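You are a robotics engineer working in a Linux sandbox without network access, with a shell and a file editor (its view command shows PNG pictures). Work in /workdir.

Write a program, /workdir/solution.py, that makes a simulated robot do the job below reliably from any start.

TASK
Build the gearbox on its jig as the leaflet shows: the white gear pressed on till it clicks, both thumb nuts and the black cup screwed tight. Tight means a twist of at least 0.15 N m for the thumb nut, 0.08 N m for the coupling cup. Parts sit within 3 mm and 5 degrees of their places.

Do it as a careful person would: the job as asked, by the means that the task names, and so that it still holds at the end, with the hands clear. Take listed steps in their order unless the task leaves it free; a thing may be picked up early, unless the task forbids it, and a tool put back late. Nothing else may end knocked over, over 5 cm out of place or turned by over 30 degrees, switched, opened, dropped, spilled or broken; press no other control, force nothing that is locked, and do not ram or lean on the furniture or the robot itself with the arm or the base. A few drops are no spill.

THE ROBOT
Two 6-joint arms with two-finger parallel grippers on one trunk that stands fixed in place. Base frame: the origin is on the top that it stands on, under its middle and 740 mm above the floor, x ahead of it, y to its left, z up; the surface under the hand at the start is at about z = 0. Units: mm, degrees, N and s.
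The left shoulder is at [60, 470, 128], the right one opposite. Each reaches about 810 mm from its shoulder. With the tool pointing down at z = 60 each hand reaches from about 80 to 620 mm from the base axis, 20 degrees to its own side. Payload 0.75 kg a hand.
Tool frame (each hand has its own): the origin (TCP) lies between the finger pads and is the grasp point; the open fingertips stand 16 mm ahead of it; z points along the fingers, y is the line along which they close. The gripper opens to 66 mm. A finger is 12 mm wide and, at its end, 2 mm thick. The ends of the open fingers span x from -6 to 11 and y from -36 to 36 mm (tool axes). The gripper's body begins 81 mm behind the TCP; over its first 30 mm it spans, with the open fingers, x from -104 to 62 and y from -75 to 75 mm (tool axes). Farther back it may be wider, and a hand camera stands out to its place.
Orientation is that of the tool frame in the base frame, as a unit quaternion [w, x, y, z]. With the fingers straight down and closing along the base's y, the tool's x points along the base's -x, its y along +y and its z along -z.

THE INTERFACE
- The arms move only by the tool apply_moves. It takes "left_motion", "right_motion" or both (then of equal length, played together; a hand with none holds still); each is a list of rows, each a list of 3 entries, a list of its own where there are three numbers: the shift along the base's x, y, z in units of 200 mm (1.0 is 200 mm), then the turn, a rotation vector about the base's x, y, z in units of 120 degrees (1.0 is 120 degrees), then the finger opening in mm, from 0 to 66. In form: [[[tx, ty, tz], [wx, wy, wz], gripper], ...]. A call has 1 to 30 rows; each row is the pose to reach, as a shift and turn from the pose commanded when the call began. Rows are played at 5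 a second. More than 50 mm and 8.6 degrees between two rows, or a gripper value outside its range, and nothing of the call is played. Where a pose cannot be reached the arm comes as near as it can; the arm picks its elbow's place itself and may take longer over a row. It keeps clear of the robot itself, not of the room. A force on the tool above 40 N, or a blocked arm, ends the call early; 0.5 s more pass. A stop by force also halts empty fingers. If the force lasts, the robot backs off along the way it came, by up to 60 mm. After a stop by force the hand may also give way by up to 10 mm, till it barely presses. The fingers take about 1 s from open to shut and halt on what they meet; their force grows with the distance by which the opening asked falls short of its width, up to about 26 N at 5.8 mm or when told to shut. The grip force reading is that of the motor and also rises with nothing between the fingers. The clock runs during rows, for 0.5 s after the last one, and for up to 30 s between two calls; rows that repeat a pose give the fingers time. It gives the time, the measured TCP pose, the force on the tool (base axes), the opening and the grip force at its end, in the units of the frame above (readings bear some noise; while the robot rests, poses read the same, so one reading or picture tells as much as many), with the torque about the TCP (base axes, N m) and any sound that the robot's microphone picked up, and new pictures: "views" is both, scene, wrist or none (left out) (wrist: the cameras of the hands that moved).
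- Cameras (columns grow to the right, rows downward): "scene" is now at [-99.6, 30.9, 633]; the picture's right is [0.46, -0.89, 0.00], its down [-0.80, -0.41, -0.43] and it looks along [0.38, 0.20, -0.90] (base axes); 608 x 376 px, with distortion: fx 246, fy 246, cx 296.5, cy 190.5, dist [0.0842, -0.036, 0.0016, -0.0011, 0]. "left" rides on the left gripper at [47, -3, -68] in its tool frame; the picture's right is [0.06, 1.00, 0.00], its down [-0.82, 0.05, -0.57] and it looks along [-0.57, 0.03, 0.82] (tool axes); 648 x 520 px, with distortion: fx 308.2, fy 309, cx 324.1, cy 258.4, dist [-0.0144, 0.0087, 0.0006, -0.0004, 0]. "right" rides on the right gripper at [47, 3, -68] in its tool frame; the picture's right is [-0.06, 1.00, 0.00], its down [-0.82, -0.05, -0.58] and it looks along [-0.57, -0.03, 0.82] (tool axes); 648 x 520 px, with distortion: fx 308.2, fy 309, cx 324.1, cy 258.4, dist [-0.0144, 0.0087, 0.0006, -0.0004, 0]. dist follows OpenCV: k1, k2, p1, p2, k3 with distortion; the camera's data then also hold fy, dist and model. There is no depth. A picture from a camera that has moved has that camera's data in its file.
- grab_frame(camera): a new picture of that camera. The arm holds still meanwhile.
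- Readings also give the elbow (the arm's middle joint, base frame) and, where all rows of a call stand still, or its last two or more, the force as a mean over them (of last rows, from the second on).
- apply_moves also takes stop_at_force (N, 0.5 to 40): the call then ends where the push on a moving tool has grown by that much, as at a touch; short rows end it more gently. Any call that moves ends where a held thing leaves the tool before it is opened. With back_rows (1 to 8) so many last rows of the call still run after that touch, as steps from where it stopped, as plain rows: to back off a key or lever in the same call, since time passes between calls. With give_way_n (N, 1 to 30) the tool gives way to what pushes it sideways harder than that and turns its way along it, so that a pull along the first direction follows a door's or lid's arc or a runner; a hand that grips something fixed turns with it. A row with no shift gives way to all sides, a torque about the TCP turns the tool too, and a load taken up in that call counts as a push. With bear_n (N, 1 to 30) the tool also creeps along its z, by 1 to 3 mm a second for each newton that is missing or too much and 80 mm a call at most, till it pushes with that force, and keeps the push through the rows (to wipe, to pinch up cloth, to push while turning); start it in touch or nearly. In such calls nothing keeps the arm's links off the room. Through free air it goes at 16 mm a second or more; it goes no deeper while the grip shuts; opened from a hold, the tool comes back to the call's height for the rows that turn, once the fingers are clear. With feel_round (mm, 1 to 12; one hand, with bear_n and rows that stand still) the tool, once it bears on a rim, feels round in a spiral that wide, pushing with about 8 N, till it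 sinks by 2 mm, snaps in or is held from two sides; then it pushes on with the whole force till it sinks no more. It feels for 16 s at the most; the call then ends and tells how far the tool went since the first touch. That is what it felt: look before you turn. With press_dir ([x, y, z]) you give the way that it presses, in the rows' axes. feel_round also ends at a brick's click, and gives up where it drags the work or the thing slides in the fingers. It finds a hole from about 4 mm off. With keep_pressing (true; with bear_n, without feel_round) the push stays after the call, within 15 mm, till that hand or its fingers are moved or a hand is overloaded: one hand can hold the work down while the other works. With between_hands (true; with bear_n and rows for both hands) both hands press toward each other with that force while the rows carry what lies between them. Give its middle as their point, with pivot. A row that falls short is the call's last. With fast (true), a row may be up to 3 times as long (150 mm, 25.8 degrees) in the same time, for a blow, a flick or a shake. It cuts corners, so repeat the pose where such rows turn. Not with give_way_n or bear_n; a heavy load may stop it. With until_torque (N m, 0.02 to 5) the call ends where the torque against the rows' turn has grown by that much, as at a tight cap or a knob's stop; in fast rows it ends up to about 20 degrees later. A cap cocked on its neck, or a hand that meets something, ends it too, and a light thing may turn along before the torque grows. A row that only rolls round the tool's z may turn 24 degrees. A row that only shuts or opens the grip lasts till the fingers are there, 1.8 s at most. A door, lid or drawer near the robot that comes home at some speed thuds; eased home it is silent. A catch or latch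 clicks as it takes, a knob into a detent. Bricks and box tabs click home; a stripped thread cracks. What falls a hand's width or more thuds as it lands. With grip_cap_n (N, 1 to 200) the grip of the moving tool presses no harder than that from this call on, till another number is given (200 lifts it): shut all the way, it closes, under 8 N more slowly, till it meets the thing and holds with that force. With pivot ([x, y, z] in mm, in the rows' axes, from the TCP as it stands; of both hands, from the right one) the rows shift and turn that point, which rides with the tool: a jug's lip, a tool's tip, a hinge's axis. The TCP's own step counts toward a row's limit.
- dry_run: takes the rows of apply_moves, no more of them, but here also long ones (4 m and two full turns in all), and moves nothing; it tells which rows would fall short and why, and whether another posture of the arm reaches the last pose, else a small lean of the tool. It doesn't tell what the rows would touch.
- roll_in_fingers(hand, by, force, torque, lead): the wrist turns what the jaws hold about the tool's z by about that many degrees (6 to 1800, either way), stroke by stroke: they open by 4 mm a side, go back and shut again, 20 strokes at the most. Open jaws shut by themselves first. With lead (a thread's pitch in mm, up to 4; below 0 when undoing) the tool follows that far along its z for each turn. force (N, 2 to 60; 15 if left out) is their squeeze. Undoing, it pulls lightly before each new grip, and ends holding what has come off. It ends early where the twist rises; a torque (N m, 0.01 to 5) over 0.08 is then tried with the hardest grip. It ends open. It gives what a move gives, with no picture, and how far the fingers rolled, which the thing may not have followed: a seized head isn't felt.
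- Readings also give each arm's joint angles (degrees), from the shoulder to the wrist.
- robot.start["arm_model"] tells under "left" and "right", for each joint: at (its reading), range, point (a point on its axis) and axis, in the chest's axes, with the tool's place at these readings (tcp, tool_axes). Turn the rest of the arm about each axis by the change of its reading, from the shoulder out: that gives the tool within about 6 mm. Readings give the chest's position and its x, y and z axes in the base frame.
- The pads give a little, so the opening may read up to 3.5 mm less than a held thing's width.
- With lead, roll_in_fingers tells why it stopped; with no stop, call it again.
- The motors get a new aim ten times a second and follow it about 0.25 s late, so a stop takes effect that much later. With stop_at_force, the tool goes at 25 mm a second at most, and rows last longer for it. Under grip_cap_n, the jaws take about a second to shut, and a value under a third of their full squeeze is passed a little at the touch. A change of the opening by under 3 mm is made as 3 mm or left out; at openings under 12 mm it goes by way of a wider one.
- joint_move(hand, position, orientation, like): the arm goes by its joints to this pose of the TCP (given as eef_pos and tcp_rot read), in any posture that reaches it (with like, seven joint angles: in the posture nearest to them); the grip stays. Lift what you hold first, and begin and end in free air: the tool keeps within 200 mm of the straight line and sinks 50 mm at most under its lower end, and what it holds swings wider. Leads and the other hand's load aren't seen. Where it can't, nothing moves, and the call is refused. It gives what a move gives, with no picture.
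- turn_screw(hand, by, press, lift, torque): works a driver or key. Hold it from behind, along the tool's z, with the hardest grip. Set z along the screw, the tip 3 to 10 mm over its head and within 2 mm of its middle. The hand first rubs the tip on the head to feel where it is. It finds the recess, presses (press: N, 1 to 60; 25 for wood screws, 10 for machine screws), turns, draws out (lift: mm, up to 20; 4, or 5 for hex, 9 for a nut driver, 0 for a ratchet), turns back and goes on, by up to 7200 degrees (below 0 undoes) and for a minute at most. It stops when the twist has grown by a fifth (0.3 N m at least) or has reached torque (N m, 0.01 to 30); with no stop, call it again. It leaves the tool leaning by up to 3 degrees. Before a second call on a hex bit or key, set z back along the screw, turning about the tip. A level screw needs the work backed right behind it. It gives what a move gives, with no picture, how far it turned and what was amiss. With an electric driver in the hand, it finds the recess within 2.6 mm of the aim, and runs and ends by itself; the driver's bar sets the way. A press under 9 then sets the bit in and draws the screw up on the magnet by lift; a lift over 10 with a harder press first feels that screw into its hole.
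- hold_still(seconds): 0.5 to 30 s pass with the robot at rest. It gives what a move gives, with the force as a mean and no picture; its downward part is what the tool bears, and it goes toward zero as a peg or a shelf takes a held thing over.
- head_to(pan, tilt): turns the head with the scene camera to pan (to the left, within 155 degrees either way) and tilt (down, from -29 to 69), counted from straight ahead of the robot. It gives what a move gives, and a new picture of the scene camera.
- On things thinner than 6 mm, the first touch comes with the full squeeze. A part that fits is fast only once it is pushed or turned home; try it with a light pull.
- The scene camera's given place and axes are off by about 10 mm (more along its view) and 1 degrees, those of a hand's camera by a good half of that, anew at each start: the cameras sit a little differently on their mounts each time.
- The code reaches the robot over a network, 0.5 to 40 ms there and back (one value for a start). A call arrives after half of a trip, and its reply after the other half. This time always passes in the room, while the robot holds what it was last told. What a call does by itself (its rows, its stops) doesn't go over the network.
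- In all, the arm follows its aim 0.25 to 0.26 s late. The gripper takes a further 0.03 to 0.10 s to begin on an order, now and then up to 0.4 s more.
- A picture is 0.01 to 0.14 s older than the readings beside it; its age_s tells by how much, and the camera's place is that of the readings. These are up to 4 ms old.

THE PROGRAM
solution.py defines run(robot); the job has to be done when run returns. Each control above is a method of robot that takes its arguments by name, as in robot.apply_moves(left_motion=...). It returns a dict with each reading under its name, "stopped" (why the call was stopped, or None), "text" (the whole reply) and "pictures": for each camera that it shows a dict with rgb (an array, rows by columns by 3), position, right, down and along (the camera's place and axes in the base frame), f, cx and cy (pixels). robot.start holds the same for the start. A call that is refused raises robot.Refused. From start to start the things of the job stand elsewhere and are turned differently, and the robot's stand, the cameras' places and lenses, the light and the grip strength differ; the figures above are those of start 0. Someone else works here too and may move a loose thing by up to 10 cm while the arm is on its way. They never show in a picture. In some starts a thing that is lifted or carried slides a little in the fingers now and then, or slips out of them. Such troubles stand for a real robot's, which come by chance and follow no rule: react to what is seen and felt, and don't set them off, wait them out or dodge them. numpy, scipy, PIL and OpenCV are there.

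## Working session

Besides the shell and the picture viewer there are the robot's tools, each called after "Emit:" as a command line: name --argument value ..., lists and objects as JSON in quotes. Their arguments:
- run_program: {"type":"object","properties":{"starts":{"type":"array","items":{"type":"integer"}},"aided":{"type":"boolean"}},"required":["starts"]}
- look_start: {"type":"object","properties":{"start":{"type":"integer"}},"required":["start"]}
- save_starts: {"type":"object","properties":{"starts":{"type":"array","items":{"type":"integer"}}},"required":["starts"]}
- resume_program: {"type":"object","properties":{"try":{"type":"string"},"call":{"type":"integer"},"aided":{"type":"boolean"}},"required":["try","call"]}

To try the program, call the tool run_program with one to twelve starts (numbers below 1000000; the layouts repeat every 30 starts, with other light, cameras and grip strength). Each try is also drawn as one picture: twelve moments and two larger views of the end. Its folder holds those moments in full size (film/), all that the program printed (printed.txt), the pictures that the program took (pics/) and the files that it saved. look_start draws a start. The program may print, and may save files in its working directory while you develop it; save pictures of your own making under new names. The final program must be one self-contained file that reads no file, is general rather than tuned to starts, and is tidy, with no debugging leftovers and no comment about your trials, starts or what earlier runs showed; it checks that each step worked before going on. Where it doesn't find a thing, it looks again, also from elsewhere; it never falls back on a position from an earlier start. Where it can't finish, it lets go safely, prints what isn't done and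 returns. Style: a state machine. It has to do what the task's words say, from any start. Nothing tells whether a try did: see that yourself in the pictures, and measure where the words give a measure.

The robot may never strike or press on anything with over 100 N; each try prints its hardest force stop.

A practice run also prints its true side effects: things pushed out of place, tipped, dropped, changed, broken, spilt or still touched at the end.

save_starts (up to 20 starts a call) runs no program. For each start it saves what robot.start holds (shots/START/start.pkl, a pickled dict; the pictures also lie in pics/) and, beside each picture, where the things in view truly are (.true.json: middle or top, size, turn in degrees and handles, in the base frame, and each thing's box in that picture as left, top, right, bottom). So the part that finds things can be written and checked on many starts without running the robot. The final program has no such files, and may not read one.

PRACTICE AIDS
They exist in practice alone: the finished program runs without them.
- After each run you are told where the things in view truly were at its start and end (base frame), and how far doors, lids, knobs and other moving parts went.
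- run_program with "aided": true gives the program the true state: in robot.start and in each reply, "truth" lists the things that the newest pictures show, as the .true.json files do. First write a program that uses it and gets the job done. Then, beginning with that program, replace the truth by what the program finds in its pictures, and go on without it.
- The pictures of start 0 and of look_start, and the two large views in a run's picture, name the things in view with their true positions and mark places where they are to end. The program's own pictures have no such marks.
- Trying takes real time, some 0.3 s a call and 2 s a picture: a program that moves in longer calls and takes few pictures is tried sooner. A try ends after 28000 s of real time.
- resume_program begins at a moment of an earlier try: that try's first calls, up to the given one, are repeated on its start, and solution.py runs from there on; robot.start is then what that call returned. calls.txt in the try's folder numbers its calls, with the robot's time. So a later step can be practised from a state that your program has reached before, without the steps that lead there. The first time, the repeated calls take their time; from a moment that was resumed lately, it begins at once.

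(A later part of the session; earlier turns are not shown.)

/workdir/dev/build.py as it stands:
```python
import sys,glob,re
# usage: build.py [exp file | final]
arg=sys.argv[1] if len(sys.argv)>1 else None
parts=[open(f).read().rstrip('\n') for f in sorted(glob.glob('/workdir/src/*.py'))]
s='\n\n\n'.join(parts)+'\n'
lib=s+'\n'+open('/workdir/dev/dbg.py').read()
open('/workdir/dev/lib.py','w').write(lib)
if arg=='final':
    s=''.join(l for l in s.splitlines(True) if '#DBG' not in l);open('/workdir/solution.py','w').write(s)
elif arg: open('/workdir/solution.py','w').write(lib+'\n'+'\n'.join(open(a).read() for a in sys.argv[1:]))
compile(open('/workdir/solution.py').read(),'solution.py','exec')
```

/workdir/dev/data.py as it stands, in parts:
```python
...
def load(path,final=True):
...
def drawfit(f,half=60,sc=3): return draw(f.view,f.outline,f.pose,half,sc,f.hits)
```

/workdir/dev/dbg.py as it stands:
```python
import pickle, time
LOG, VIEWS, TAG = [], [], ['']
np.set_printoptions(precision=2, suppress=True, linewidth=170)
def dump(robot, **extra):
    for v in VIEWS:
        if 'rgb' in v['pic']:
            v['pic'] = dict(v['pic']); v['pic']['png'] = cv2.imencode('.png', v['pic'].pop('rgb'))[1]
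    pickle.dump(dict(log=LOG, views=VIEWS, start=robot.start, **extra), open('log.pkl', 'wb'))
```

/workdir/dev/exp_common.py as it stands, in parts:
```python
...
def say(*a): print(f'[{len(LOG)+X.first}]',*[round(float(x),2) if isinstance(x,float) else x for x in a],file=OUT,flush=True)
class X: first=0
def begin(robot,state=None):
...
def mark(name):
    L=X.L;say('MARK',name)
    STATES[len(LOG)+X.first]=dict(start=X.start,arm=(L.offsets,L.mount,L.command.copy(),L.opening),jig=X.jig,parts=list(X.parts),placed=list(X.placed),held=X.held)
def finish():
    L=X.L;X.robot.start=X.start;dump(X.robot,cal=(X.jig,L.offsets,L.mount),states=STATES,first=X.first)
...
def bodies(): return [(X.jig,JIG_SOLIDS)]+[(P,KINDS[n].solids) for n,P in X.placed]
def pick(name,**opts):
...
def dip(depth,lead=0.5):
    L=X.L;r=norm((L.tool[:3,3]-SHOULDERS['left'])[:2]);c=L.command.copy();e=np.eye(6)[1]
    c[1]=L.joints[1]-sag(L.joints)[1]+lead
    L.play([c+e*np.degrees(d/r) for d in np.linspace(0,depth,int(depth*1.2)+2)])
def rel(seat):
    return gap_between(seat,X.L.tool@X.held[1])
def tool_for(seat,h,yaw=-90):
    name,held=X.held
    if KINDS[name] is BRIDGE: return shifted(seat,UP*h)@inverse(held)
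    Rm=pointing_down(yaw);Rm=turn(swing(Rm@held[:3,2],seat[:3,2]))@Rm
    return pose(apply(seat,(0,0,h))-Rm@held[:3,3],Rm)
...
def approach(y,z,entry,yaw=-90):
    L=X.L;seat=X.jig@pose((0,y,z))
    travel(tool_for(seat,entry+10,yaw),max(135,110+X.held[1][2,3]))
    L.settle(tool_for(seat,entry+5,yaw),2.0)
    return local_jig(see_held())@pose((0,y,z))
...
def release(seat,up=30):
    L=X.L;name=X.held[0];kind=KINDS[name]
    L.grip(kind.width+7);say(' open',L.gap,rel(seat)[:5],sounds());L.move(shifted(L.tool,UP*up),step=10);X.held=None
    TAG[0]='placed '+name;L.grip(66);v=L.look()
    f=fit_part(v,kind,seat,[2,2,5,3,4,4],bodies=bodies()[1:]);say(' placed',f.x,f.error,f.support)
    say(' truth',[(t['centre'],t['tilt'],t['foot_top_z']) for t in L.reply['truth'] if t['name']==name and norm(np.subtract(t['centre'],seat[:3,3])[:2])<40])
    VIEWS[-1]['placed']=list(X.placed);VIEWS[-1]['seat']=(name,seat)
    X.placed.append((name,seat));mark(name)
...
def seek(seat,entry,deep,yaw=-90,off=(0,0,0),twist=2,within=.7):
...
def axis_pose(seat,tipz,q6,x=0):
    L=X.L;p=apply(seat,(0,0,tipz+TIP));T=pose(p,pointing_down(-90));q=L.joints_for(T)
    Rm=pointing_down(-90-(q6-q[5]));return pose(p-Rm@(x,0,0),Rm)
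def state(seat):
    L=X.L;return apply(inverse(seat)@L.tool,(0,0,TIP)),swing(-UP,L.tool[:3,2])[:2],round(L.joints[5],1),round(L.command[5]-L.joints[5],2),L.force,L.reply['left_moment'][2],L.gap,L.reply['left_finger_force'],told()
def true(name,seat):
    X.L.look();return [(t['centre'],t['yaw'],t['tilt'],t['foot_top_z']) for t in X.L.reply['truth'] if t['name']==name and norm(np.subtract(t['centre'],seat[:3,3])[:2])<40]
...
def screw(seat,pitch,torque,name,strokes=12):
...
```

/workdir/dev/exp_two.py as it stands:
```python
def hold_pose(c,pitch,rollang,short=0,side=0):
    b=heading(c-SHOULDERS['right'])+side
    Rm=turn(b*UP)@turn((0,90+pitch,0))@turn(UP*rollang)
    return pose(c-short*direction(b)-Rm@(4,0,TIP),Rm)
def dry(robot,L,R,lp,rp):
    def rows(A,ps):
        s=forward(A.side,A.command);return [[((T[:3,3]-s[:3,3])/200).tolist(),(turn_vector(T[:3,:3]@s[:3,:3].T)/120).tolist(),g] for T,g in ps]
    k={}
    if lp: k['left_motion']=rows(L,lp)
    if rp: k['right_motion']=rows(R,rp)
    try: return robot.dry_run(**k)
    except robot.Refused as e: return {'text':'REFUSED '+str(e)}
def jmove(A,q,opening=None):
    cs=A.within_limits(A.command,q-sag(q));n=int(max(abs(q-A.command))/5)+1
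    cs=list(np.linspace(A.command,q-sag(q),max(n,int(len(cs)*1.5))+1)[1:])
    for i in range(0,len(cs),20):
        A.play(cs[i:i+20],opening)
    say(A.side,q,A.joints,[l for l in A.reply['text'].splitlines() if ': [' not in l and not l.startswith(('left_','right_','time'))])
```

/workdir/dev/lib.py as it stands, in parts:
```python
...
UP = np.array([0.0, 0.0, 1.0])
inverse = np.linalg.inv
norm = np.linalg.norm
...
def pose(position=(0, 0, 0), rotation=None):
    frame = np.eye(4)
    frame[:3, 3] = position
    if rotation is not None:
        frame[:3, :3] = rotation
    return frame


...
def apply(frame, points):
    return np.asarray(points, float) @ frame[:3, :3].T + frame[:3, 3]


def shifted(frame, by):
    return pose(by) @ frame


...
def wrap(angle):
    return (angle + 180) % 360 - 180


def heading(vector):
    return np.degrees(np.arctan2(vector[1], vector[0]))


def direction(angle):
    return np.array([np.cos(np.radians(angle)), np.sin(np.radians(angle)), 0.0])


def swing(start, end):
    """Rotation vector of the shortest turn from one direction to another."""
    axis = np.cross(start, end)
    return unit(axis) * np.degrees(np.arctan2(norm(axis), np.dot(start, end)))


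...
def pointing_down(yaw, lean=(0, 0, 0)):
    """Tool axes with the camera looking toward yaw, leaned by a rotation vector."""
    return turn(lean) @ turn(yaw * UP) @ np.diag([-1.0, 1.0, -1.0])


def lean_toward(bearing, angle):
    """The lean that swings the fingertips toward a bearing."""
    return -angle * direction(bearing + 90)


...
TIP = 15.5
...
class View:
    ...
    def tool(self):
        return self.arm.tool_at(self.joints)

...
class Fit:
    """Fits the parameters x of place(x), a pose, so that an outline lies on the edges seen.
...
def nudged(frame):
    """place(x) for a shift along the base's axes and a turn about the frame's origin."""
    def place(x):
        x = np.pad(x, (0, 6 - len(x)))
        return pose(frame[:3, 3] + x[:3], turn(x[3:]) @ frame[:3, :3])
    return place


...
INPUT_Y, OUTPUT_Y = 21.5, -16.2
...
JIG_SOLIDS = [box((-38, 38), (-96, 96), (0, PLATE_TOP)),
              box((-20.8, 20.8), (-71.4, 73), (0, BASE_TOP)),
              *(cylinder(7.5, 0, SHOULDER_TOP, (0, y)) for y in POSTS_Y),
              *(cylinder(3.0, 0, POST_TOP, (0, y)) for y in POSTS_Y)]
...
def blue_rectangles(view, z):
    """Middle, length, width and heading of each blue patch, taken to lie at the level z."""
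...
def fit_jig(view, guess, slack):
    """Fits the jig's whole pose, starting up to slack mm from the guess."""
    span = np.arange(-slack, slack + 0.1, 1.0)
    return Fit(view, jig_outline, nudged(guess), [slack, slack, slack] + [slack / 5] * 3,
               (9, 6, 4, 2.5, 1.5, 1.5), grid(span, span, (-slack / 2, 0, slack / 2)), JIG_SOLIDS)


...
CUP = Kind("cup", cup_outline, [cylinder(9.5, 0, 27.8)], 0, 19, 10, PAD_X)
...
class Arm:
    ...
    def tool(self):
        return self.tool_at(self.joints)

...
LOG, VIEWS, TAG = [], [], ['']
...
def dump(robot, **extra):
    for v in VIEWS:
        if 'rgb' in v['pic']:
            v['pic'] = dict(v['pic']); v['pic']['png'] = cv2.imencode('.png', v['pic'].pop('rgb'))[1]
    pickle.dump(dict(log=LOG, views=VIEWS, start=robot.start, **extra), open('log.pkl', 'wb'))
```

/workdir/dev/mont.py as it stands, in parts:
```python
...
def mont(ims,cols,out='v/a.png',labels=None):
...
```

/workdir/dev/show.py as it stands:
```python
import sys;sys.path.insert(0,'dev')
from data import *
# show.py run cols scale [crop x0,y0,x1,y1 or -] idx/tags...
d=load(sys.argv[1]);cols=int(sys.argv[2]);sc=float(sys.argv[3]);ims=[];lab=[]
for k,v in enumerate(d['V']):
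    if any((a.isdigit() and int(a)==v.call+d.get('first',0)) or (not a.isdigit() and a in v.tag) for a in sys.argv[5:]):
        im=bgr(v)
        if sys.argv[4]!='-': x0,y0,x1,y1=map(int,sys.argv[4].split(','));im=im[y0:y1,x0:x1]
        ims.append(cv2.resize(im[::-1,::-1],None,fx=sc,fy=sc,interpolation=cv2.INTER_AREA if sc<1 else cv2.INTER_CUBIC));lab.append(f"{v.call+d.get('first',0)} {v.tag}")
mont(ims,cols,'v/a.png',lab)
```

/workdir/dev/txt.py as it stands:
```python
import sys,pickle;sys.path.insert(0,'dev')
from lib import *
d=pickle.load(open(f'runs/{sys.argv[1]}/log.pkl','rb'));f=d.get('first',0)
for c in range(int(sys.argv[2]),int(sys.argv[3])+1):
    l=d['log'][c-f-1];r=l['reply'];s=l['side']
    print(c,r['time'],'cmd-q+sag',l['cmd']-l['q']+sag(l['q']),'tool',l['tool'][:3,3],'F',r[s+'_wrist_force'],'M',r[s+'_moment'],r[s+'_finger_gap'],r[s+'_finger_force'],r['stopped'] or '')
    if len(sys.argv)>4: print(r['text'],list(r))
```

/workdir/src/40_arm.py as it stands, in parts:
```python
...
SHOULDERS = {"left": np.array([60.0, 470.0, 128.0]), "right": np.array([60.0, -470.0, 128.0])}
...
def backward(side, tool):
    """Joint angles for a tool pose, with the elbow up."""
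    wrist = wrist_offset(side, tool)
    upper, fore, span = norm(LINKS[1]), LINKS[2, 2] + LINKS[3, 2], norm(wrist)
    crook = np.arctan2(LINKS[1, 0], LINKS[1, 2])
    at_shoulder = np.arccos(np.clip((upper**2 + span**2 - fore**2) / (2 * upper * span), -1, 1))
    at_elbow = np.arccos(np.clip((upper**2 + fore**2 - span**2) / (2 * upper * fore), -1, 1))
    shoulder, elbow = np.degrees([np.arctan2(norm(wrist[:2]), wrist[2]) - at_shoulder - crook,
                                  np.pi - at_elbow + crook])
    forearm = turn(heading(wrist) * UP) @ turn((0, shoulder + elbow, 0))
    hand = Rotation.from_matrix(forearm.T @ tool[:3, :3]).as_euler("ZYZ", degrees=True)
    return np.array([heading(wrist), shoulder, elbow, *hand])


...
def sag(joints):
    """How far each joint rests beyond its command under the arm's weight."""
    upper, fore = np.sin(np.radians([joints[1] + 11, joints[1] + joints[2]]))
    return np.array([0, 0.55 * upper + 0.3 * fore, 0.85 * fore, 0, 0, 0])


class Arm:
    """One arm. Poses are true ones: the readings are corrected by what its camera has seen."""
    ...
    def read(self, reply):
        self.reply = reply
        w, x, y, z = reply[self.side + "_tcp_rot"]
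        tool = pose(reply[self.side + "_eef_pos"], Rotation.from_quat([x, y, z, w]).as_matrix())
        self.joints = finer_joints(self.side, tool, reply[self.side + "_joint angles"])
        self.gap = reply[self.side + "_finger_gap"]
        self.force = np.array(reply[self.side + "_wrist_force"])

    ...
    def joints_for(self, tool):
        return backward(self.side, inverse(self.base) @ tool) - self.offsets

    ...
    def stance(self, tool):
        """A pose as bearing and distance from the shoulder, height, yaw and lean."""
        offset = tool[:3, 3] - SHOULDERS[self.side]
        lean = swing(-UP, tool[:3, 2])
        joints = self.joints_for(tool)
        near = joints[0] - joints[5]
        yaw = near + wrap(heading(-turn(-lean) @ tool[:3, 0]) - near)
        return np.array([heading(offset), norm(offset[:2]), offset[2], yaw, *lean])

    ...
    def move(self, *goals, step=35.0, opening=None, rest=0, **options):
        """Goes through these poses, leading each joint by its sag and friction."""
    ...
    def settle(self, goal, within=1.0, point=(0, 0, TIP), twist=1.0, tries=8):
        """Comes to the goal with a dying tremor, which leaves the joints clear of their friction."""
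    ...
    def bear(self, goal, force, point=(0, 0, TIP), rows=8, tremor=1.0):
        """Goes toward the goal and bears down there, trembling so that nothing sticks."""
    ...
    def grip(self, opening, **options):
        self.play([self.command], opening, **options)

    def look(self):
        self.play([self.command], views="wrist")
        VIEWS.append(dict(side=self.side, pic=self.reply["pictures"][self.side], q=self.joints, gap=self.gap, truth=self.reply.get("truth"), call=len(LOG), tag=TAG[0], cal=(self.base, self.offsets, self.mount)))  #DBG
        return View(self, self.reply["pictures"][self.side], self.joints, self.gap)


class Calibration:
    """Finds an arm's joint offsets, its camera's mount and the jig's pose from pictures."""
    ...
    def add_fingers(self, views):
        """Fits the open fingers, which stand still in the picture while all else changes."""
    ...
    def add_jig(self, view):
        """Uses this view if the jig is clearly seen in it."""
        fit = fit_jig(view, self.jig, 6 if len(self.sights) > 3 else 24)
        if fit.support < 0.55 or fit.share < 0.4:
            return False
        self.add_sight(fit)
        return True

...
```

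View /workdir/v/a.png

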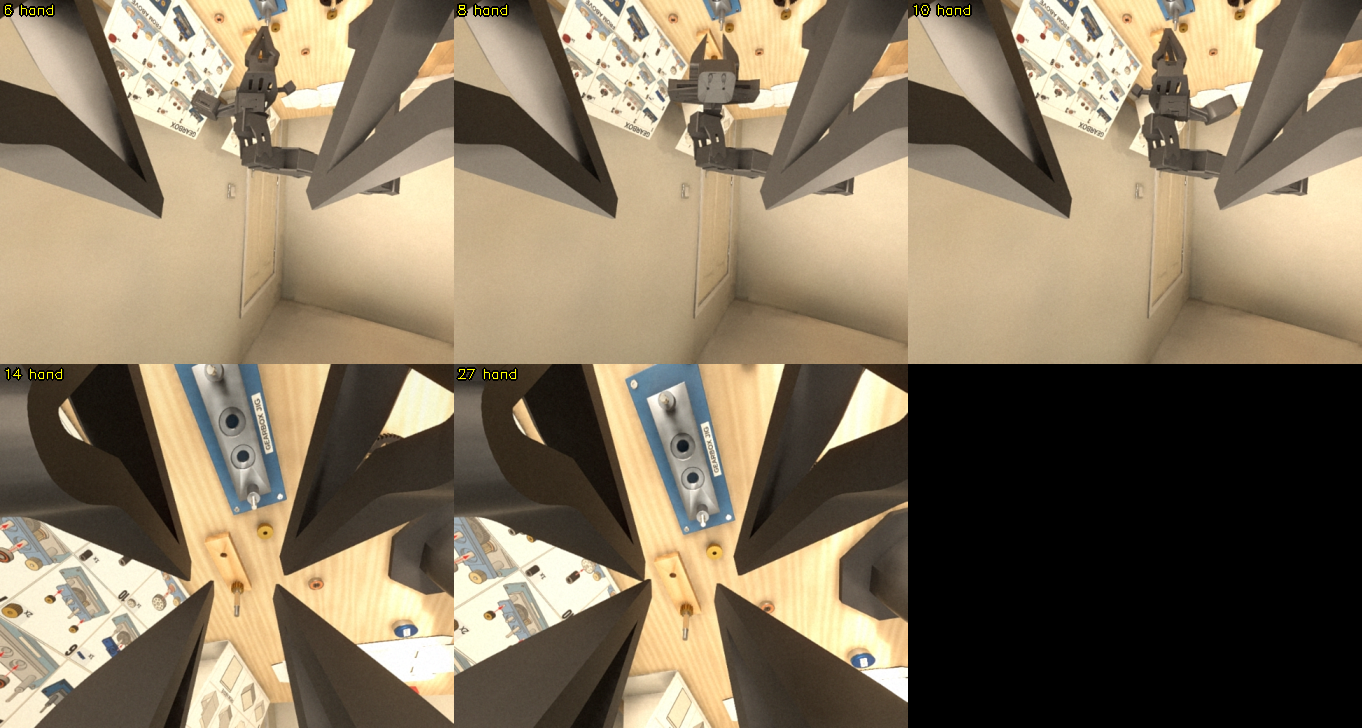

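```bash
cd /workdir && python - <<'EOF'
s=open('src/40_arm.py').read()
s=s.replace("""    return np.array([heading(wrist), shoulder, elbow, *hand])
""","""    if abs(hand[0]) > 110:
        hand = wrap(hand * (1, -1, 1) + (180, 0, 180))
    return np.array([heading(wrist), shoulder, elbow, *hand])
""")
s=s.replace("near = joints[0] - joints[5]\n","near = joints[0] - wrap(joints[5] + joints[3] * np.cos(np.radians(joints[4])))\n")
open('src/40_arm.py','w').write(s)
EOF
cat >> dev/exp_two.py <<'EOF'
def rtold(A): return [l for l in A.reply['text'].splitlines() if ': [' not in l and not l.startswith(('left_','right_','time'))]
def calibrate_right(robot):
    class Fake: start=X.start
    R=X.R=Arm(Fake,'right');R.robot=robot;R.read(X.L.reply);R.command=R.joints-sag(R.joints)
    b=heading(X.jig[:3,3]-SHOULDERS['right']);views=[];TAG[0]='rcal'
    for yaw,lean,side,dist in((0,28,0,430),(60,42,25,340),(-20,30,15,270),(-60,42,-25,340),(-110,45,10,260),(-160,65,0,330),(-160,58,0,220)):
        Rm=pointing_down(b+yaw,lean_toward(b+side,lean))
        T=pose(apply(X.jig,(0,0,20))-Rm@(R.mount[:3,3]+dist*np.array([-.25,0,.97])),Rm);R.move(T);views.append(R.look());say(T[:3,3],R.joints_for(T),R.joints,rtold(R))
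    return R,views
EOF
cat > dev/exp5.py <<'EOF'
def run(robot):
    try:
        begin(robot,('/workdir/runs/020_start23/log.pkl',489));L=X.L;L.command=L.joints-sag(L.joints)
        X.parts.append(('sealed bearing',pose((304,501.5,0))));X.placed.pop(-2)
        pick('gear spacer');seat=approach(INPUT_Y+.5,62,27)
        L.settle(tool_for(seat,29),.7,X.held[1][:3,3],2);dip(6);say(rel(seat));seek(seat,11,5);release(seat,35)
        pick('drive gear');seat=approach(INPUT_Y+.5,70,19);mark('hover')
        L.settle(tool_for(seat,21),.7,X.held[1][:3,3],2);dip(6);say(rel(seat))
        L.settle(tool_for(seat,7),.7,X.held[1][:3,3],2);L.bear(tool_for(seat,2),3,X.held[1][:3,3]);release(seat,35)
        T=axis_pose(seat,9,45,4);L.grip(20);L.settle(shifted(T,UP*16),1.5);L.settle(shifted(T,UP*3),1)
        for f in(8,14,20,26):
            L.bear(T,f,(4,0,TIP));say(f,*state(seat))
            if 'heard' in L.reply['text']: say(L.reply['heard']);break
        L.bear(T,0,(4,0,TIP));L.move(shifted(T,UP*30),step=8);L.grip(66);say(true('drive gear',seat))
        pick('coupling cup');seat=approach(INPUT_Y+.5,79,10);mark('hover')
        seek(seat,10,8.5);release(seat,45);L.move(shifted(L.tool,UP*40),pose((300,540,260),pointing_down(0)));mark('parked')
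        R,views=calibrate_right(robot);mark('right')
    finally: finish()
EOF
python dev/build.py dev/exp_common.py dev/exp_two.py dev/exp5.py
```

```text
(no output)
```

Emit:
resume_program --try "020_start23" --call 489 --aided true

```text
start 23: the program ran to its end; ended at 1121 s after 116 calls; force stops 0; side effects: none; picture: runs/026_start23/film.png
truly, at the start (base frame, mm): sealed bearing middle [446.0, 98.0, 4.0], turned 91.0 degrees; sealed bearing middle [306.0, 471.0, 4.0], turned -13.0 degrees; sealed bearing middle [318.0, 424.0, 4.0], turned 6.0 degrees; sealed bearing middle [412.0, 181.0, 4.0], turned -100.0 degrees; input shaft middle [410.0, 495.0, 43.0], turned -90.0 degrees; geared output shaft middle [327.0, 583.0, 29.0], turned 146.0 degrees; bearing bridge middle [185.0, 107.0, 6.0], turned -126.0 degrees; gear spacer middle [449.0, 246.0, 4.0], turned -157.0 degrees; thumb nut middle [407.0, 253.0, 7.0], turned -98.0 degrees; thumb nut middle [407.0, 33.0, 7.0], turned 109.0 degrees; drive gear middle [217.0, 274.0, 5.0], turned -17.0 degrees; coupling cup middle [378.0, 133.0, 14.0], turned -24.0 degrees; car leaflet middle [626.0, -420.0, 133.0], turned -90.0 degrees; yellow-ringed slick tyre middle [425.0, -256.0, 24.0], turned -90.0 degrees; engine cowl middle [335.0, -260.0, 18.0], turned -90.0 degrees; gearbox leaflet middle [611.0, 301.0, 133.0], turned -92.0 degrees
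truly, at the end (base frame, mm): sealed bearing middle [335.0, 292.0, 20.0], turned -54.0 degrees; sealed bearing middle [313.0, 500.0, 4.0], turned 7.0 degrees; sealed bearing middle [335.0, 292.0, 58.0], turned -160.0 degrees; input shaft middle [335.0, 292.0, 51.0], turned 176.0 degrees; geared output shaft middle [335.0, 254.0, 42.0], turned 38.0 degrees; bearing bridge middle [335.0, 271.0, 52.0], turned -90.0 degrees; gear spacer middle [335.0, 292.0, 66.0], turned 148.0 degrees; thumb nut middle [335.0, 210.0, 60.0], turned 157.0 degrees; thumb nut middle [335.0, 332.0, 60.0], turned 131.0 degrees; drive gear middle [335.0, 292.0, 75.0], turned -44.0 degrees; coupling cup middle [267.0, 155.0, 10.0], turned -159.0 degrees; left side pod middle [321.0, -175.0, 12.0], turned -90.0 degrees; shim tin middle [125.0, 727.0, 9.0], turned -82.0 degrees; front aerofoil middle [239.0, -215.0, 8.0], turned -90.0 degrees; red-ringed slick tyre middle [425.0, -180.0, 24.0], turned -90.0 degrees; spares box right back ear middle [241.0, 807.0, 2.0], turned to 0.0 degrees (shut 90.0, open 0.0)
truly, parts that move: spares box right back ear turns from 90 (shut) to 0 (open) degrees: 0 at the start, 0 to 0 on the way, 0 at the end; spares box right lid wing turns from 90 (shut) to 0 (open) degrees: 0 at the start, 0 to 0 on the way, 0 at the end; spares box right side turns from 90 (shut) to 0 (open) degrees: 0 at the start, 0 to 0 on the way, 0 at the end
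```

```bash
cd /workdir && grep -v -e held -e jig -e settled runs/026_start23/out.txt | cut -c1-220;  python dev/show.py 026_start23 4 0.55 - rcal
```

```text
[491] pick gear spacer [440.36 247.71   0.  ] -30.3 [-0.41  0.24  0.  ] 0.88
[504]  gap 15.0 28.0 [ 0.1   0.2   0.3   0.05 -0.01 -0.01]
[514] [   0.41    0.53   23.67   -0.45    0.7  -126.72]
[521]  over True 7 [   0.26   -0.6    14.11   -0.07   -0.47 -126.93] [ 1.8 -1.6 -0.8]
[522]  dip  [   0.19   -0.25   12.08   -0.24   -0.11 -126.92] [-1.8  0.6  3.1]
[523]  scr  False [   1.29   -0.78    9.19    0.07   -0.79 -126.76] [ 2.4 -1.6  4.6] []
[524]  scr  True [   1.21   -0.57    3.11   -0.03   -0.63 -127.02] [-1.6 -0.1  5.4] []
[525]  open 23.0 [ 1.68 -0.72  2.8   0.11 -0.82] []
[528]  placed [-0.05  0.98 -0.    3.72 -4.57 -0.88] [0.33 0.55 5.   1.04 2.17 2.51] 0.45
[528]  truth [([335.0, 292.0, 66.0], 0, [62.0, 70.0])]
[528] MARK gear spacer
[530] pick drive gear [208.31 275.35   0.  ] -52.69 [-0.13 -0.34  0.14] 0.95
[542]  gap 40.5 27.4 [ 0.01 -0.01  0.07 -0.02 -0.04  0.03]
[547] MARK hover
[549] [-1.3   0.16 14.68  1.37  0.72 80.94]
[553]  open 47.5 [ 1.45 -1.5   4.19 -0.36  0.12] []
[556]  placed [-0.54  0.83  1.14  2.68 -0.32 -0.04] [0.13 0.23 0.23 0.37 0.81 0.84] 0.99
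[556]  truth [([335.0, 292.0, 76.0], 0, [72.0, 81.0])]
[556] MARK drive gear
[560] 8 [ 0.86 -4.52 10.48] [-0.06 -0.17] 44.3 0.2 [ 2.8 -1.1 12.5] -0.03 20.3 0.1 []
[561] 14 [ 0.61 -4.53 10.26] [-0.14 -0.32] 44.0 0.53 [ 0.   1.9 15.6] 0.01 20.3 0.0 []
[562] 20 [ 0.57 -4.63  9.27] [-0.14 -0.23] 44.3 0.24 [ 3.6 -0.8 20.2] 0.04 20.3 0.0 ['heard: snap']
[562] snap
[566] [([335.0, 292.0, 75.0], -44.0, 0, [70.0, 79.0])]
[568] pick coupling cup [369.53 134.6    0.  ] -47.3 [ 0.39  0.17 -0.  ] 0.65
[577]  gap 19.9 28.3 [ 0.1  -0.1   0.19 -0.02 -0.02  0.  ]
[582] MARK hover
[584]  over True 2 [ 0.38  0.17 12.4   0.02  0.21 22.96] [-0.7  1.5 -2.5]
[585]  dip  [ 0.42 -0.15 10.27  0.21  0.31 23.08] [-2.   1.   2.1]
[586]  scr  False [ 1.82 -1.62  3.49 -0.42 -0.53 23.1 ] [ 0.4 -0.1  4. ] []
[587]  open 26.0 [ 1.44 -1.26  2.23 -0.25 -0.37] []
[590]  placed [ 0.03  0.99  0.   -2.08  3.2   1.29] [0.65 1.06 5.   1.14 1.64 1.32] 0.29
[590]  truth []
[590] MARK coupling cup
[591] MARK parked
[593] [255.55  66.24 299.49] [69.91 29.82 37.19  0.16 84.99 -0.31] [70.08 29.92 37.48  0.04 85.22  0.06] []
[595] [368.29  77.69 194.5 ] [ 52.29  35.89  52.81  31.16  61.79 -85.63] [ 52.53  35.82  53.38  30.85  60.98 -86.01] []
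[597] [307.53 160.02 178.39] [65.72 57.77 11.23  9.7  82.55 16.66] [65.88 54.95 18.59  9.59 79.12 16.27] []
[599] [172.18 143.79 192.36] [ 88.01  34.55  55.54 -31.47  60.49  86.27] [ 88.08  35.22  55.98 -31.03  60.6   86.52] []
[601] [288.34 150.91 154.63] [67.01 36.35 61.02 14.8  39.35 99.01] [67.1  36.46 61.1  15.31 38.71 98.34] []
[603] [239.95  74.72 155.75] [ 72.4   15.82 106.46  15.08  -7.52 145.95] [ 72.45  16.7  106.79  11.24  -8.47 150.25] []
[605] [280.89 160.89 102.42] [ 70.86  36.54  78.15  -4.09   7.33 164.38] [ 71.21  29.01  90.82  16.7   -0.77 144.2 ] []
[605] MARK right
```

View /workdir/v/a.png

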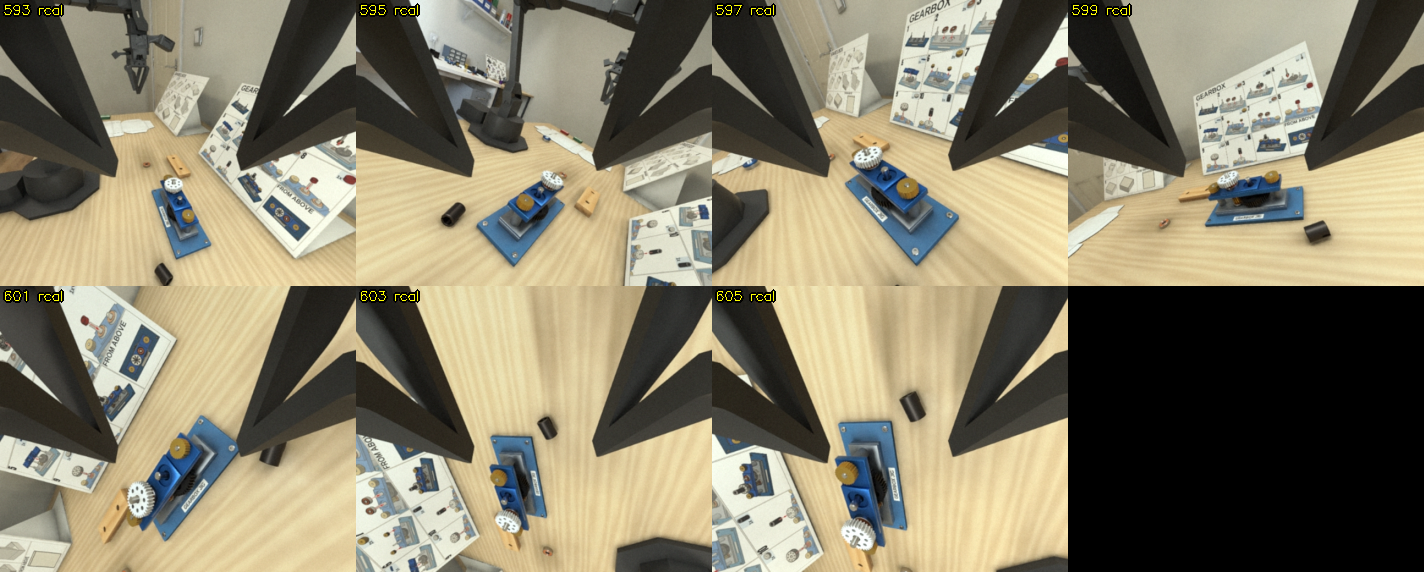

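```bash
cd /workdir && python dev/txt.py 026_start23 604 604 t | grep -v '^left_' | cut -c1-400; python dev/txt.py 026_start23 596 596 t | grep -v -e '^left_' -e '^right_' | cut -c1-400; python dev/txt.py 026_start23 584 590; grep -A6 'pick coup' runs/026_start23/out.txt; python dev/show.py 026_start23 3 0.7 - 568 579 582 590 556 566
```

```text
604 1120.2 cmd-q+sag [ -0.51   8.   -13.21 -20.61   8.46  19.96] tool [264.31 128.11 114.9 ] F [-7.3, -11.5, 2.2] M [0.32, -0.06, -0.11] 65.9 0.1 
time: 1120.2
right_eef_pos: [264.3, 128.1, 114.9]
right_tcp_rot: [-0.221, 0.609, 0.61, 0.456]
right_wrist_force: [-7.3, -11.5, 2.2]
right_moment: [0.32, -0.06, -0.11]
right_finger_gap: 65.9
right_finger_force: 0.1
right_joint angles: [71.2, 29.0, 0.0, 90.9, 16.7, -0.9, 144.2]
right_elbow: [124.0, -282.9, 361.9]
right hand out of reach, approached as far as the arm can: row 3 (row 3: the arm can't take that pose from this posture; short by 14.0 mm and 1.0 degrees)
right joints allow a turn about the tool's z of: [160.0, -360.0]
chest position: [0.1, 0.0, 127.8]
chest axes: [[1.0, 0.0, 0.0], [0.0, 1.0, 0.0], [0.0, 0.0, 1.0]]
head pan, tilt: [25.2, 60.0] ['stopped', 'text', 'time', 'left_eef_pos', 'left_tcp_rot', 'left_wrist_force', 'left_moment', 'left_finger_gap', 'left_finger_force', 'left_joint angles', 'left_elbow', 'right_eef_pos', 'right_tcp_rot', 'right_wrist_force', 'right_moment', 'right_finger_gap', 'right_finger_force', 'right_joint angles', 'right_elbow', 'right hand out of reach, approached as far as the 
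596 1108.0 cmd-q+sag [ 0.05  3.27 -6.91 -0.12  3.35  0.54] tool [299.8  144.38 166.1 ] F [-4.1, -9.7, -2.3] M [0.33, -0.03, 0.04] 65.9 0.1 
time: 1108.0
right joints allow a turn about the tool's z of: [150.0, -190.0]
chest position: [0.1, 0.0, 127.8]
chest axes: [[1.0, 0.0, 0.0], [0.0, 1.0, 0.0], [0.0, 0.0, 1.0]]
head pan, tilt: [25.2, 60.0] ['stopped', 'text', 'time', 'left_eef_pos', 'left_tcp_rot', 'left_wrist_force', 'left_moment', 'left_finger_gap', 'left_finger_force', 'left_joint angles', 'left_elbow', 'right_eef_pos', 'right_tcp_rot', 'right_wrist_force', 'right_moment', 'right_finger_gap', 'right_finger_force', 'right_joint angles', 'right_elbow', "right joints allow a turn about the tool's z of", 
584 1079.4 cmd-q+sag [-0.14 -0.13  0.13  0.13 -0.12 -0.16] tool [326.69 288.95 115.49] F [-0.7, 1.5, -2.5] M [-0.11, -0.27, 0.0] 0.0 22.4 
585 1081.2 cmd-q+sag [ 0.01  0.78  0.02 -0.    0.12  0.15] tool [326.8  288.57 113.33] F [-2.0, 1.0, 2.1] M [-0.19, -0.11, 0.0] 0.0 21.8 
586 1087.1 cmd-q+sag [ 0.17 -0.24 -1.14 -0.18  2.4   0.25] tool [327.8  287.28 106.59] F [0.4, -0.1, 4.0] M [0.0, 0.15, 0.0] 0.0 21.4 
587 1088.2 cmd-q+sag [-0.01 -0.17 -0.07 -0.    0.01 -0.06] tool [327.5  287.58 105.33] F [-2.1, 1.9, 1.4] M [-0.15, -0.24, 0.02] 26.0 0.1 
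588 1090.1 cmd-q+sag [ 0.02 -0.93 -0.88 -0.03  0.2   0.17] tool [325.39 288.9  145.41] F [1.1, -1.0, -7.9] M [-0.15, -0.25, -0.03] 26.0 0.0 
589 1091.8 cmd-q+sag [-0.02 -0.92 -0.51 -0.04 -0.17 -0.11] tool [325.98 288.8  147.28] F [-1.0, 0.8, -7.0] M [-0.22, -0.19, 0.06] 65.9 0.1 
590 1092.6 cmd-q+sag [-0.03 -0.89 -0.51 -0.04 -0.14 -0.12] tool [326.08 288.79 147.47] F [-0.6, 0.9, -6.4] M [-0.22, -0.15, 0.05] 65.9 0.0 
[568] pick coupling cup [369.53 134.6    0.  ] -47.3 [ 0.39  0.17 -0.  ] 0.65
[575]  settled True [ 0.08 -0.45  0.17  0.1   0.    0.36]
[577]  gap 19.9 28.3 [ 0.1  -0.1   0.19 -0.02 -0.02  0.  ]
[579]  held [ 0.79 -0.15 -0.   -2.03 -0.06 -0.65] [0.27 0.1  5.   0.22 0.47 0.61] 0.64 1.0 [ 4.12 -0.13 23.84] [ 0.01  0.   -1.  ]
[582]  held [0.92 0.2  0.   0.35 0.05 0.63] [1.   0.97 5.   0.92 1.   2.45] 0.06 0.19 [ 5.17  0.05 24.17] [ 0.  0. -1.]
[582]  jig [-0.05  0.27 -0.06 -0.09  0.05  0.01] [0.05 0.14 0.19 0.12 0.08 0.07] 0.96 81
[582] MARK hover
```

View /workdir/v/a.png

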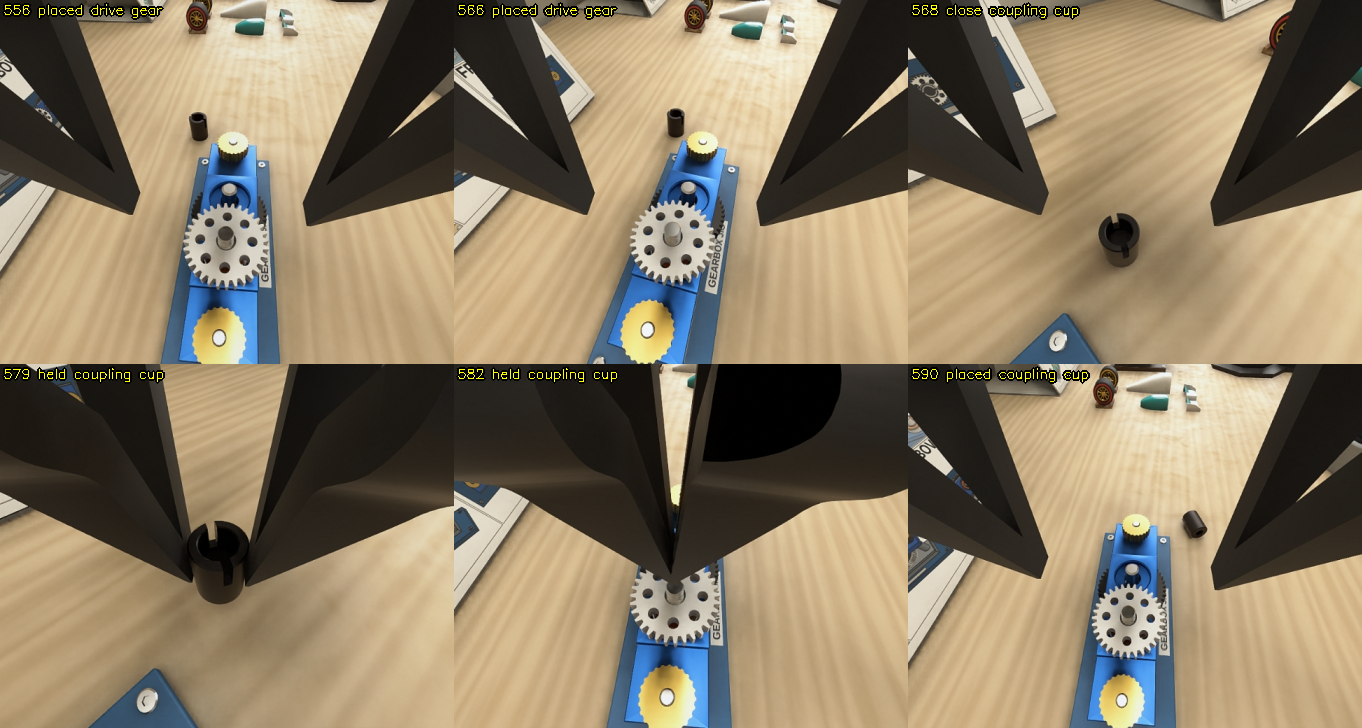

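```bash
cd /workdir && python - <<'EOF'
s=open('src/40_arm.py').read()
s=s.replace("""    if abs(hand[0]) > 110:
        hand = wrap(hand * (1, -1, 1) + (180, 0, 180))
""","")
s=s.replace("near = joints[0] - wrap(joints[5] + joints[3] * np.cos(np.radians(joints[4])))\n","near = joints[0] - joints[5] - joints[3] * np.cos(np.radians(joints[4]))\n")
open('src/40_arm.py','w').write(s)
EOF
python dev/build.py; python dev/txt.py 026_start23 579 582; cat > dev/t1.py <<'EOF'
import sys;sys.path.insert(0,'dev')
from data import *
d=load('026_start23');V=[v for v in d['V'] if v.tag=='rcal'];R=V[0].arm
for v in V: v.arm=R
print([[np.round(np.hstack(b)) for b in blue_rectangles(v,8)] for v in V])
for v in V:
    f=fit_jig(v,d['jig'],24);print(f.x,f.support,f.share)
cal=Calibration(R,d['jig']);print(cal.add_fingers(V),cal.x)
for k in range(2):
  for v in V:
    if all(f.view is not v for f in cal.sights): print(cal.add_jig(v),cal.x,cal.miss)
mont([drawfit(f,130,1.3) for f in cal.sights],4)
EOF
python dev/t1.py
```

```text
579 1069.6 cmd-q+sag [ 0.03 -0.82 -0.32 -0.1  -0.13  0.18] tool [371.32 133.23  48.6 ] F [0.6, -1.4, -8.6] M [-0.16, -0.26, 0.0] 19.9 28.3 
580 1071.9 cmd-q+sag [ 0.  0. -0.  0.  0.  0.] tool [358.71 211.7  135.51] F [-1.3, 0.7, -0.4] M [-0.02, 0.07, 0.03] 0.0 21.7 stopped in row 7 (left hand): the held thing left the tool; the commanded pose is now the measured one
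581 1074.4 cmd-q+sag [ 0.13 -0.19 -0.01 -0.28 -0.02  0.25] tool [326.41 289.38 116.7 ] F [2.6, -2.1, -1.7] M [-0.05, -0.14, -0.04] 0.0 21.9 
582 1075.2 cmd-q+sag [ 0.03 -0.04 -0.   -0.06 -0.    0.05] tool [326.41 289.38 116.7 ] F [1.9, -1.9, -1.8] M [-0.07, -0.17, -0.02] 0.0 21.4 
[[array([667., 290.,  78.,  28.,  71.]), array([550., 266.,  74.,  40.,  81.]), array([649., 171., 123.,  39.,  73.]), array([543., 152., 105.,  48.,  87.]), array([326., 273., 222.,  78.,  88.])], [array([-208320.,  169606.,   24940.,    3585.,      20.]), array([-112371.,   75588.,  258622.,    6430.,     148.]), array([-626.,  851.,  866.,   75.,  135.]), array([ 862., 1002.,  310.,   33.,   72.]), array([692., 521.,  57.,  33.,  72.]), array([326., 306., 273.,  86.,  89.]), array([558., 324.,  56.,  12.,  43.])], [array([820., 411.,  94.,  45.,  25.]), array([761., 230.,  53.,  31.,   1.]), array([548., 122.,  43.,  27.,  12.]), array([338., 288., 249.,  87.,  88.])], [array([801., 141., 103.,  88.,  67.]), array([850., 282., 176.,  65.,  56.]), array([568., 145.,  90.,  72., 176.]), array([583., 253.,  81.,  71.,  30.]), array([381., 282., 176.,  65.,  87.]), array([320., 246., 183.,  71.,  87.])], [array([730., 128., 145.,  75.,  65.]), array([563., 138., 103.,  69.,  86.]), array([541., 214.,  32.,  32.,  69.]), array([571., 257.,  78.,  58.,  71.]), array([968., 738., 227.,  50.,  59.]), array([341., 275., 223.,  90.,  88.])], [array([570., 172.,  62.,  36., 179.]), array([721., 182., 119.,  48.,  43.]), array([539., 204.,  33.,  30.,  69.]), array([572., 256.,  84.,  56.,  66.]), array([779., 317., 173.,  57.,  65.]), array([350., 270., 239.,  96.,  87.]), array([872., 523., 158.,  38.,  63.]), array([961., 745., 178.,  44.,  59.])], [array([576., 176.,  70.,  34., 177.]), array([572.,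 243., 121.,  64.,  68.]), array([805., 439.,  90.,  42.,  13.]), array([350., 277., 240.,  97.,  87.]), array([945., 563., 216.,  52.,  49.])]]
[ -1.42 -12.12   2.39  -0.89  -0.66  -1.77] 0.6288951841359773 0.9489247311827957
[ 4.37 -1.9   6.99  2.18  3.89 -1.79] 0.5 0.9354838709677419
[ 6.32 -6.97 -2.56  0.43  3.27 -1.67] 0.5932203389830508 0.9516129032258065
[ 12.14 -15.58 -14.13   0.25   3.45  -2.74] 0.6057971014492753 0.9274193548387096
[ 9.04 -9.68 -4.56  0.08  3.58 -2.58] 0.6005747126436781 0.9354838709677419
[ 13.95 -24.53   2.1   -3.69  -1.25  -4.6 ] 0.49142857142857144 0.9408602150537635
[ 14.07 -16.49   0.91  -2.71  -2.04  -3.6 ] 0.4914772727272727 0.946236559139785
True [ 0.    0.    0.    0.    0.    0.28  0.43  1.6   0.26  0.14 -0.13  0.    0.    0.  ]
True [ 0.82 -0.2   1.   -1.59  0.47  0.33  0.41  1.65  0.25  0.1  -0.14 -4.86  1.79 -1.84] 0.1828409388499274
False [ 0.82 -0.2   1.   -1.59  0.47  0.33  0.41  1.65  0.25  0.1  -0.14 -4.86  1.79 -1.84] 0.1828409388499274
True [ 0.09 -0.63 -1.99 -0.26 -0.91  0.31  0.44  1.63  0.27  0.11 -0.13 20.08 -8.56 -1.49] 0.254422630767687
True [-0.31  0.38 -2.3  -1.24 -1.43  0.18  0.18  1.45  0.13  0.25 -0.21 22.16 -7.28 -1.08] 0.2661922894624756
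True [-0.21  0.19 -2.25 -1.15 -1.52  0.15  0.23  1.42  0.15  0.28 -0.19 21.81 -7.17 -1.04] 0.28015388125574886
True [-0.23  0.25 -2.29 -1.16 -1.51  0.19  0.26  1.35  0.15  0.26 -0.18 22.   -7.5  -1.07] 0.3072320116305368
True [-0.3   0.38 -2.26 -1.21 -1.41  0.2   0.33  1.38  0.1   0.27 -0.12 21.62 -7.55 -1.22] 0.36373635182658803
False [-0.3   0.38 -2.26 -1.21 -1.41  0.2   0.33  1.38  0.1   0.27 -0.12 21.62 -7.55 -1.22] 0.36373635182658803
```

View /workdir/v/a.png

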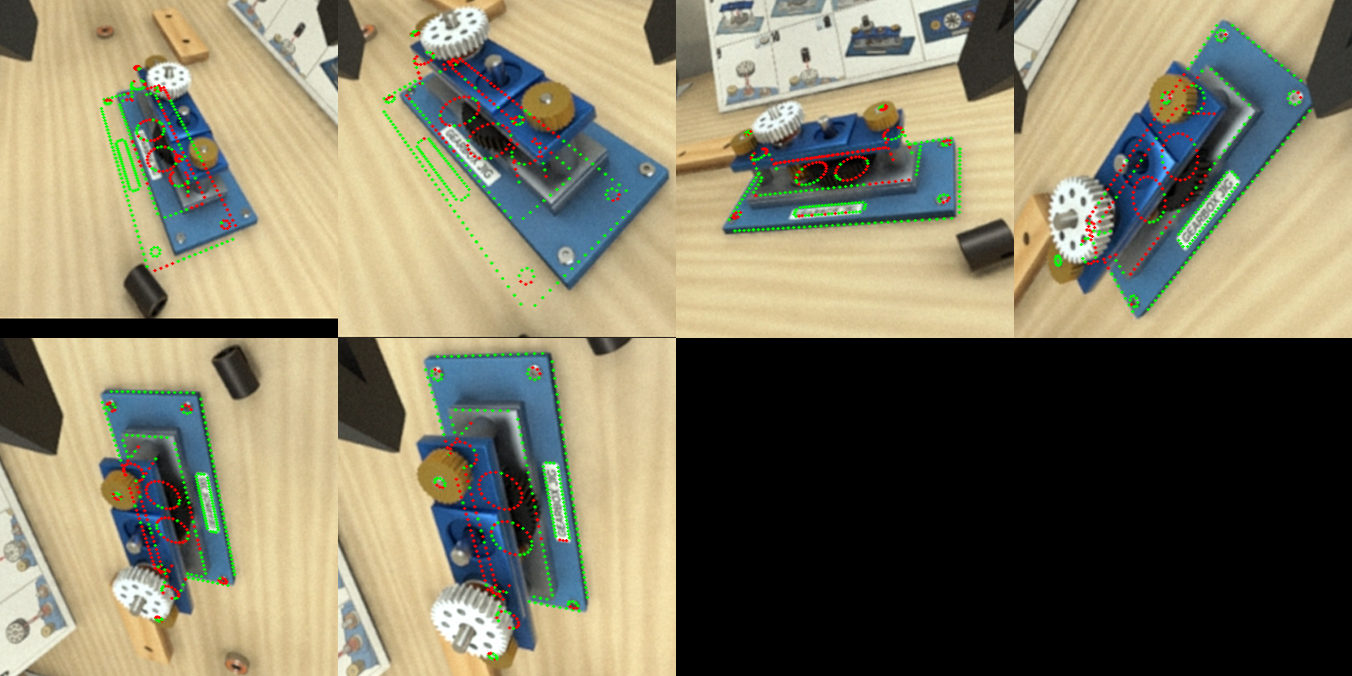

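```bash
cd /workdir && cat >> dev/t1.py <<'EOF'
pickle.dump((d['jig']@inverse(cal.jig),R.offsets,R.mount),open('dev/right23.pkl','wb'))
EOF
python dev/t1.py >/dev/null; tail -1 runs/023_start23/calls.txt; grep MARK runs/023_start23/out.txt | tail -2; cat >> dev/exp_two.py <<'EOF'
def hold_pose(c,pitch,side,short):
    b=heading(c-apply(X.R.base,SHOULDERS['right']))+side
    Rm=pointing_down(b+180,lean_toward(b,90-pitch))
    return pose(c-short*direction(b)-Rm@(4,0,TIP),Rm)
def right_from(robot,f):
    class Fake: start=X.start
    R=X.R=Arm(Fake,'right');R.robot=robot;R.read(X.L.reply);R.command=R.joints-sag(R.joints)
    R.base,R.offsets,R.mount=pickle.load(open(f,'rb'));return R
def rstate(c):
    R=X.R;R.read(LOG[-1]['reply']);return apply(R.tool,(4,0,TIP))-c,round(90-norm(swing(-UP,R.tool[:3,2])),1),R.joints,R.force,R.gap,rtold(R)
EOF
cat > dev/exp5.py <<'EOF'
def run(robot):
    try:
        begin(robot,('/workdir/runs/023_start23/log.pkl',678));L=X.L;L.command=L.joints-sag(L.joints);R=right_from(robot,'/workdir/dev/right23.pkl')
        seat=X.placed[-1][1];TAG[0]='hold';t=true('coupling cup',seat);say(t)
        if not t: return
        L.move(axis_pose(seat,90,0,3))
        c=apply(seat,(0,0,-3.5));T=hold_pose(c,20,4,10);say(R.joints_for(T))
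        R.move(shifted(hold_pose(c,30,10,80),UP*90));say(*rstate(c))
        R.move(shifted(hold_pose(c,20,4,40),UP*25),step=10);say(*rstate(c));v=R.look()
        f=Fit(v,jig_outline,nudged(X.jig),[3,3,3,.3,.3,.3],(6,4,3,2,1.5),None,JIG_SOLIDS,bodies()[1:]);say('jig',f.x,f.support,f.error)
        c=apply(f.pose@inverse(X.jig),c)
        for s in(25,18,14,10,8,6):
            R.settle(hold_pose(c,20,4,s),2,tries=3);say(s,*rstate(c))
        R.look();R.grip(0,grip_cap_n=15);say(*rstate(c));R.look();say(true('drive gear',seat),true('coupling cup',seat))
        X.held=('coupling cup',pose((3,0,25),np.diag([1.,-1,-1])));CUP.tips_at=16
        L.grip(28);L.move(axis_pose(seat,40,-155,3));L.settle(axis_pose(seat,20,-155,3),1);L.grip(0);X.held[1][2,3]=31.5
        screw(seat,1.25,.1,'coupling cup',7);say(*rstate(c));R.look();say(true('drive gear',seat))
    finally: finish()
EOF
python dev/build.py dev/exp_common.py dev/exp_two.py dev/exp5.py
```

```text
678 1266.7 s apply_moves
[605] MARK hover
[678] MARK coupling cup
```

Emit:
resume_program --try "023_start23" --call 678 --aided true

```text
start 23: the program ran to its end; ended at 1379 s after 64 calls; force stops 0; side effects: gb gear is still touched; picture: runs/027_start23/film.png
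truly, at the start (base frame, mm): sealed bearing middle [446.0, 98.0, 4.0], turned 91.0 degrees; sealed bearing middle [306.0, 471.0, 4.0], turned -13.0 degrees; sealed bearing middle [318.0, 424.0, 4.0], turned 6.0 degrees; sealed bearing middle [412.0, 181.0, 4.0], turned -100.0 degrees; input shaft middle [410.0, 495.0, 43.0], turned -90.0 degrees; geared output shaft middle [327.0, 583.0, 29.0], turned 146.0 degrees; bearing bridge middle [185.0, 107.0, 6.0], turned -126.0 degrees; gear spacer middle [449.0, 246.0, 4.0], turned -157.0 degrees; thumb nut middle [407.0, 253.0, 7.0], turned -98.0 degrees; thumb nut middle [407.0, 33.0, 7.0], turned 109.0 degrees; drive gear middle [217.0, 274.0, 5.0], turned -17.0 degrees; coupling cup middle [378.0, 133.0, 14.0], turned -24.0 degrees; car leaflet middle [626.0, -420.0, 133.0], turned -90.0 degrees; yellow-ringed slick tyre middle [425.0, -256.0, 24.0], turned -90.0 degrees; engine cowl middle [335.0, -260.0, 18.0], turned -90.0 degrees; gearbox leaflet middle [611.0, 301.0, 133.0], turned -92.0 degrees
truly, at the end (base frame, mm): sealed bearing middle [335.0, 254.0, 58.0], turned -90.0 degrees; sealed bearing middle [335.0, 292.0, 58.0], turned -141.0 degrees; geared output shaft middle [335.0, 254.0, 42.0], turned 38.0 degrees; bearing bridge middle [335.0, 271.0, 52.0], turned -90.0 degrees; thumb nut middle [335.0, 210.0, 60.0], turned 158.0 degrees; thumb nut middle [335.0, 332.0, 60.0], turned 131.0 degrees; drive gear middle [335.0, 293.0, 75.0], turned -157.0 degrees; coupling cup middle [336.0, 294.0, 94.0], turned -175.0 degrees; gearbox leaflet middle [611.0, 301.0, 133.0], turned -92.0 degrees
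truly, parts that move: spares box right back ear turns from 90 (shut) to 0 (open) degrees: 0 at the start, 0 to 0 on the way, 0 at the end; spares box right lid wing turns from 90 (shut) to 0 (open) degrees: 0 at the start, 0 to 0 on the way, 0 at the end
```

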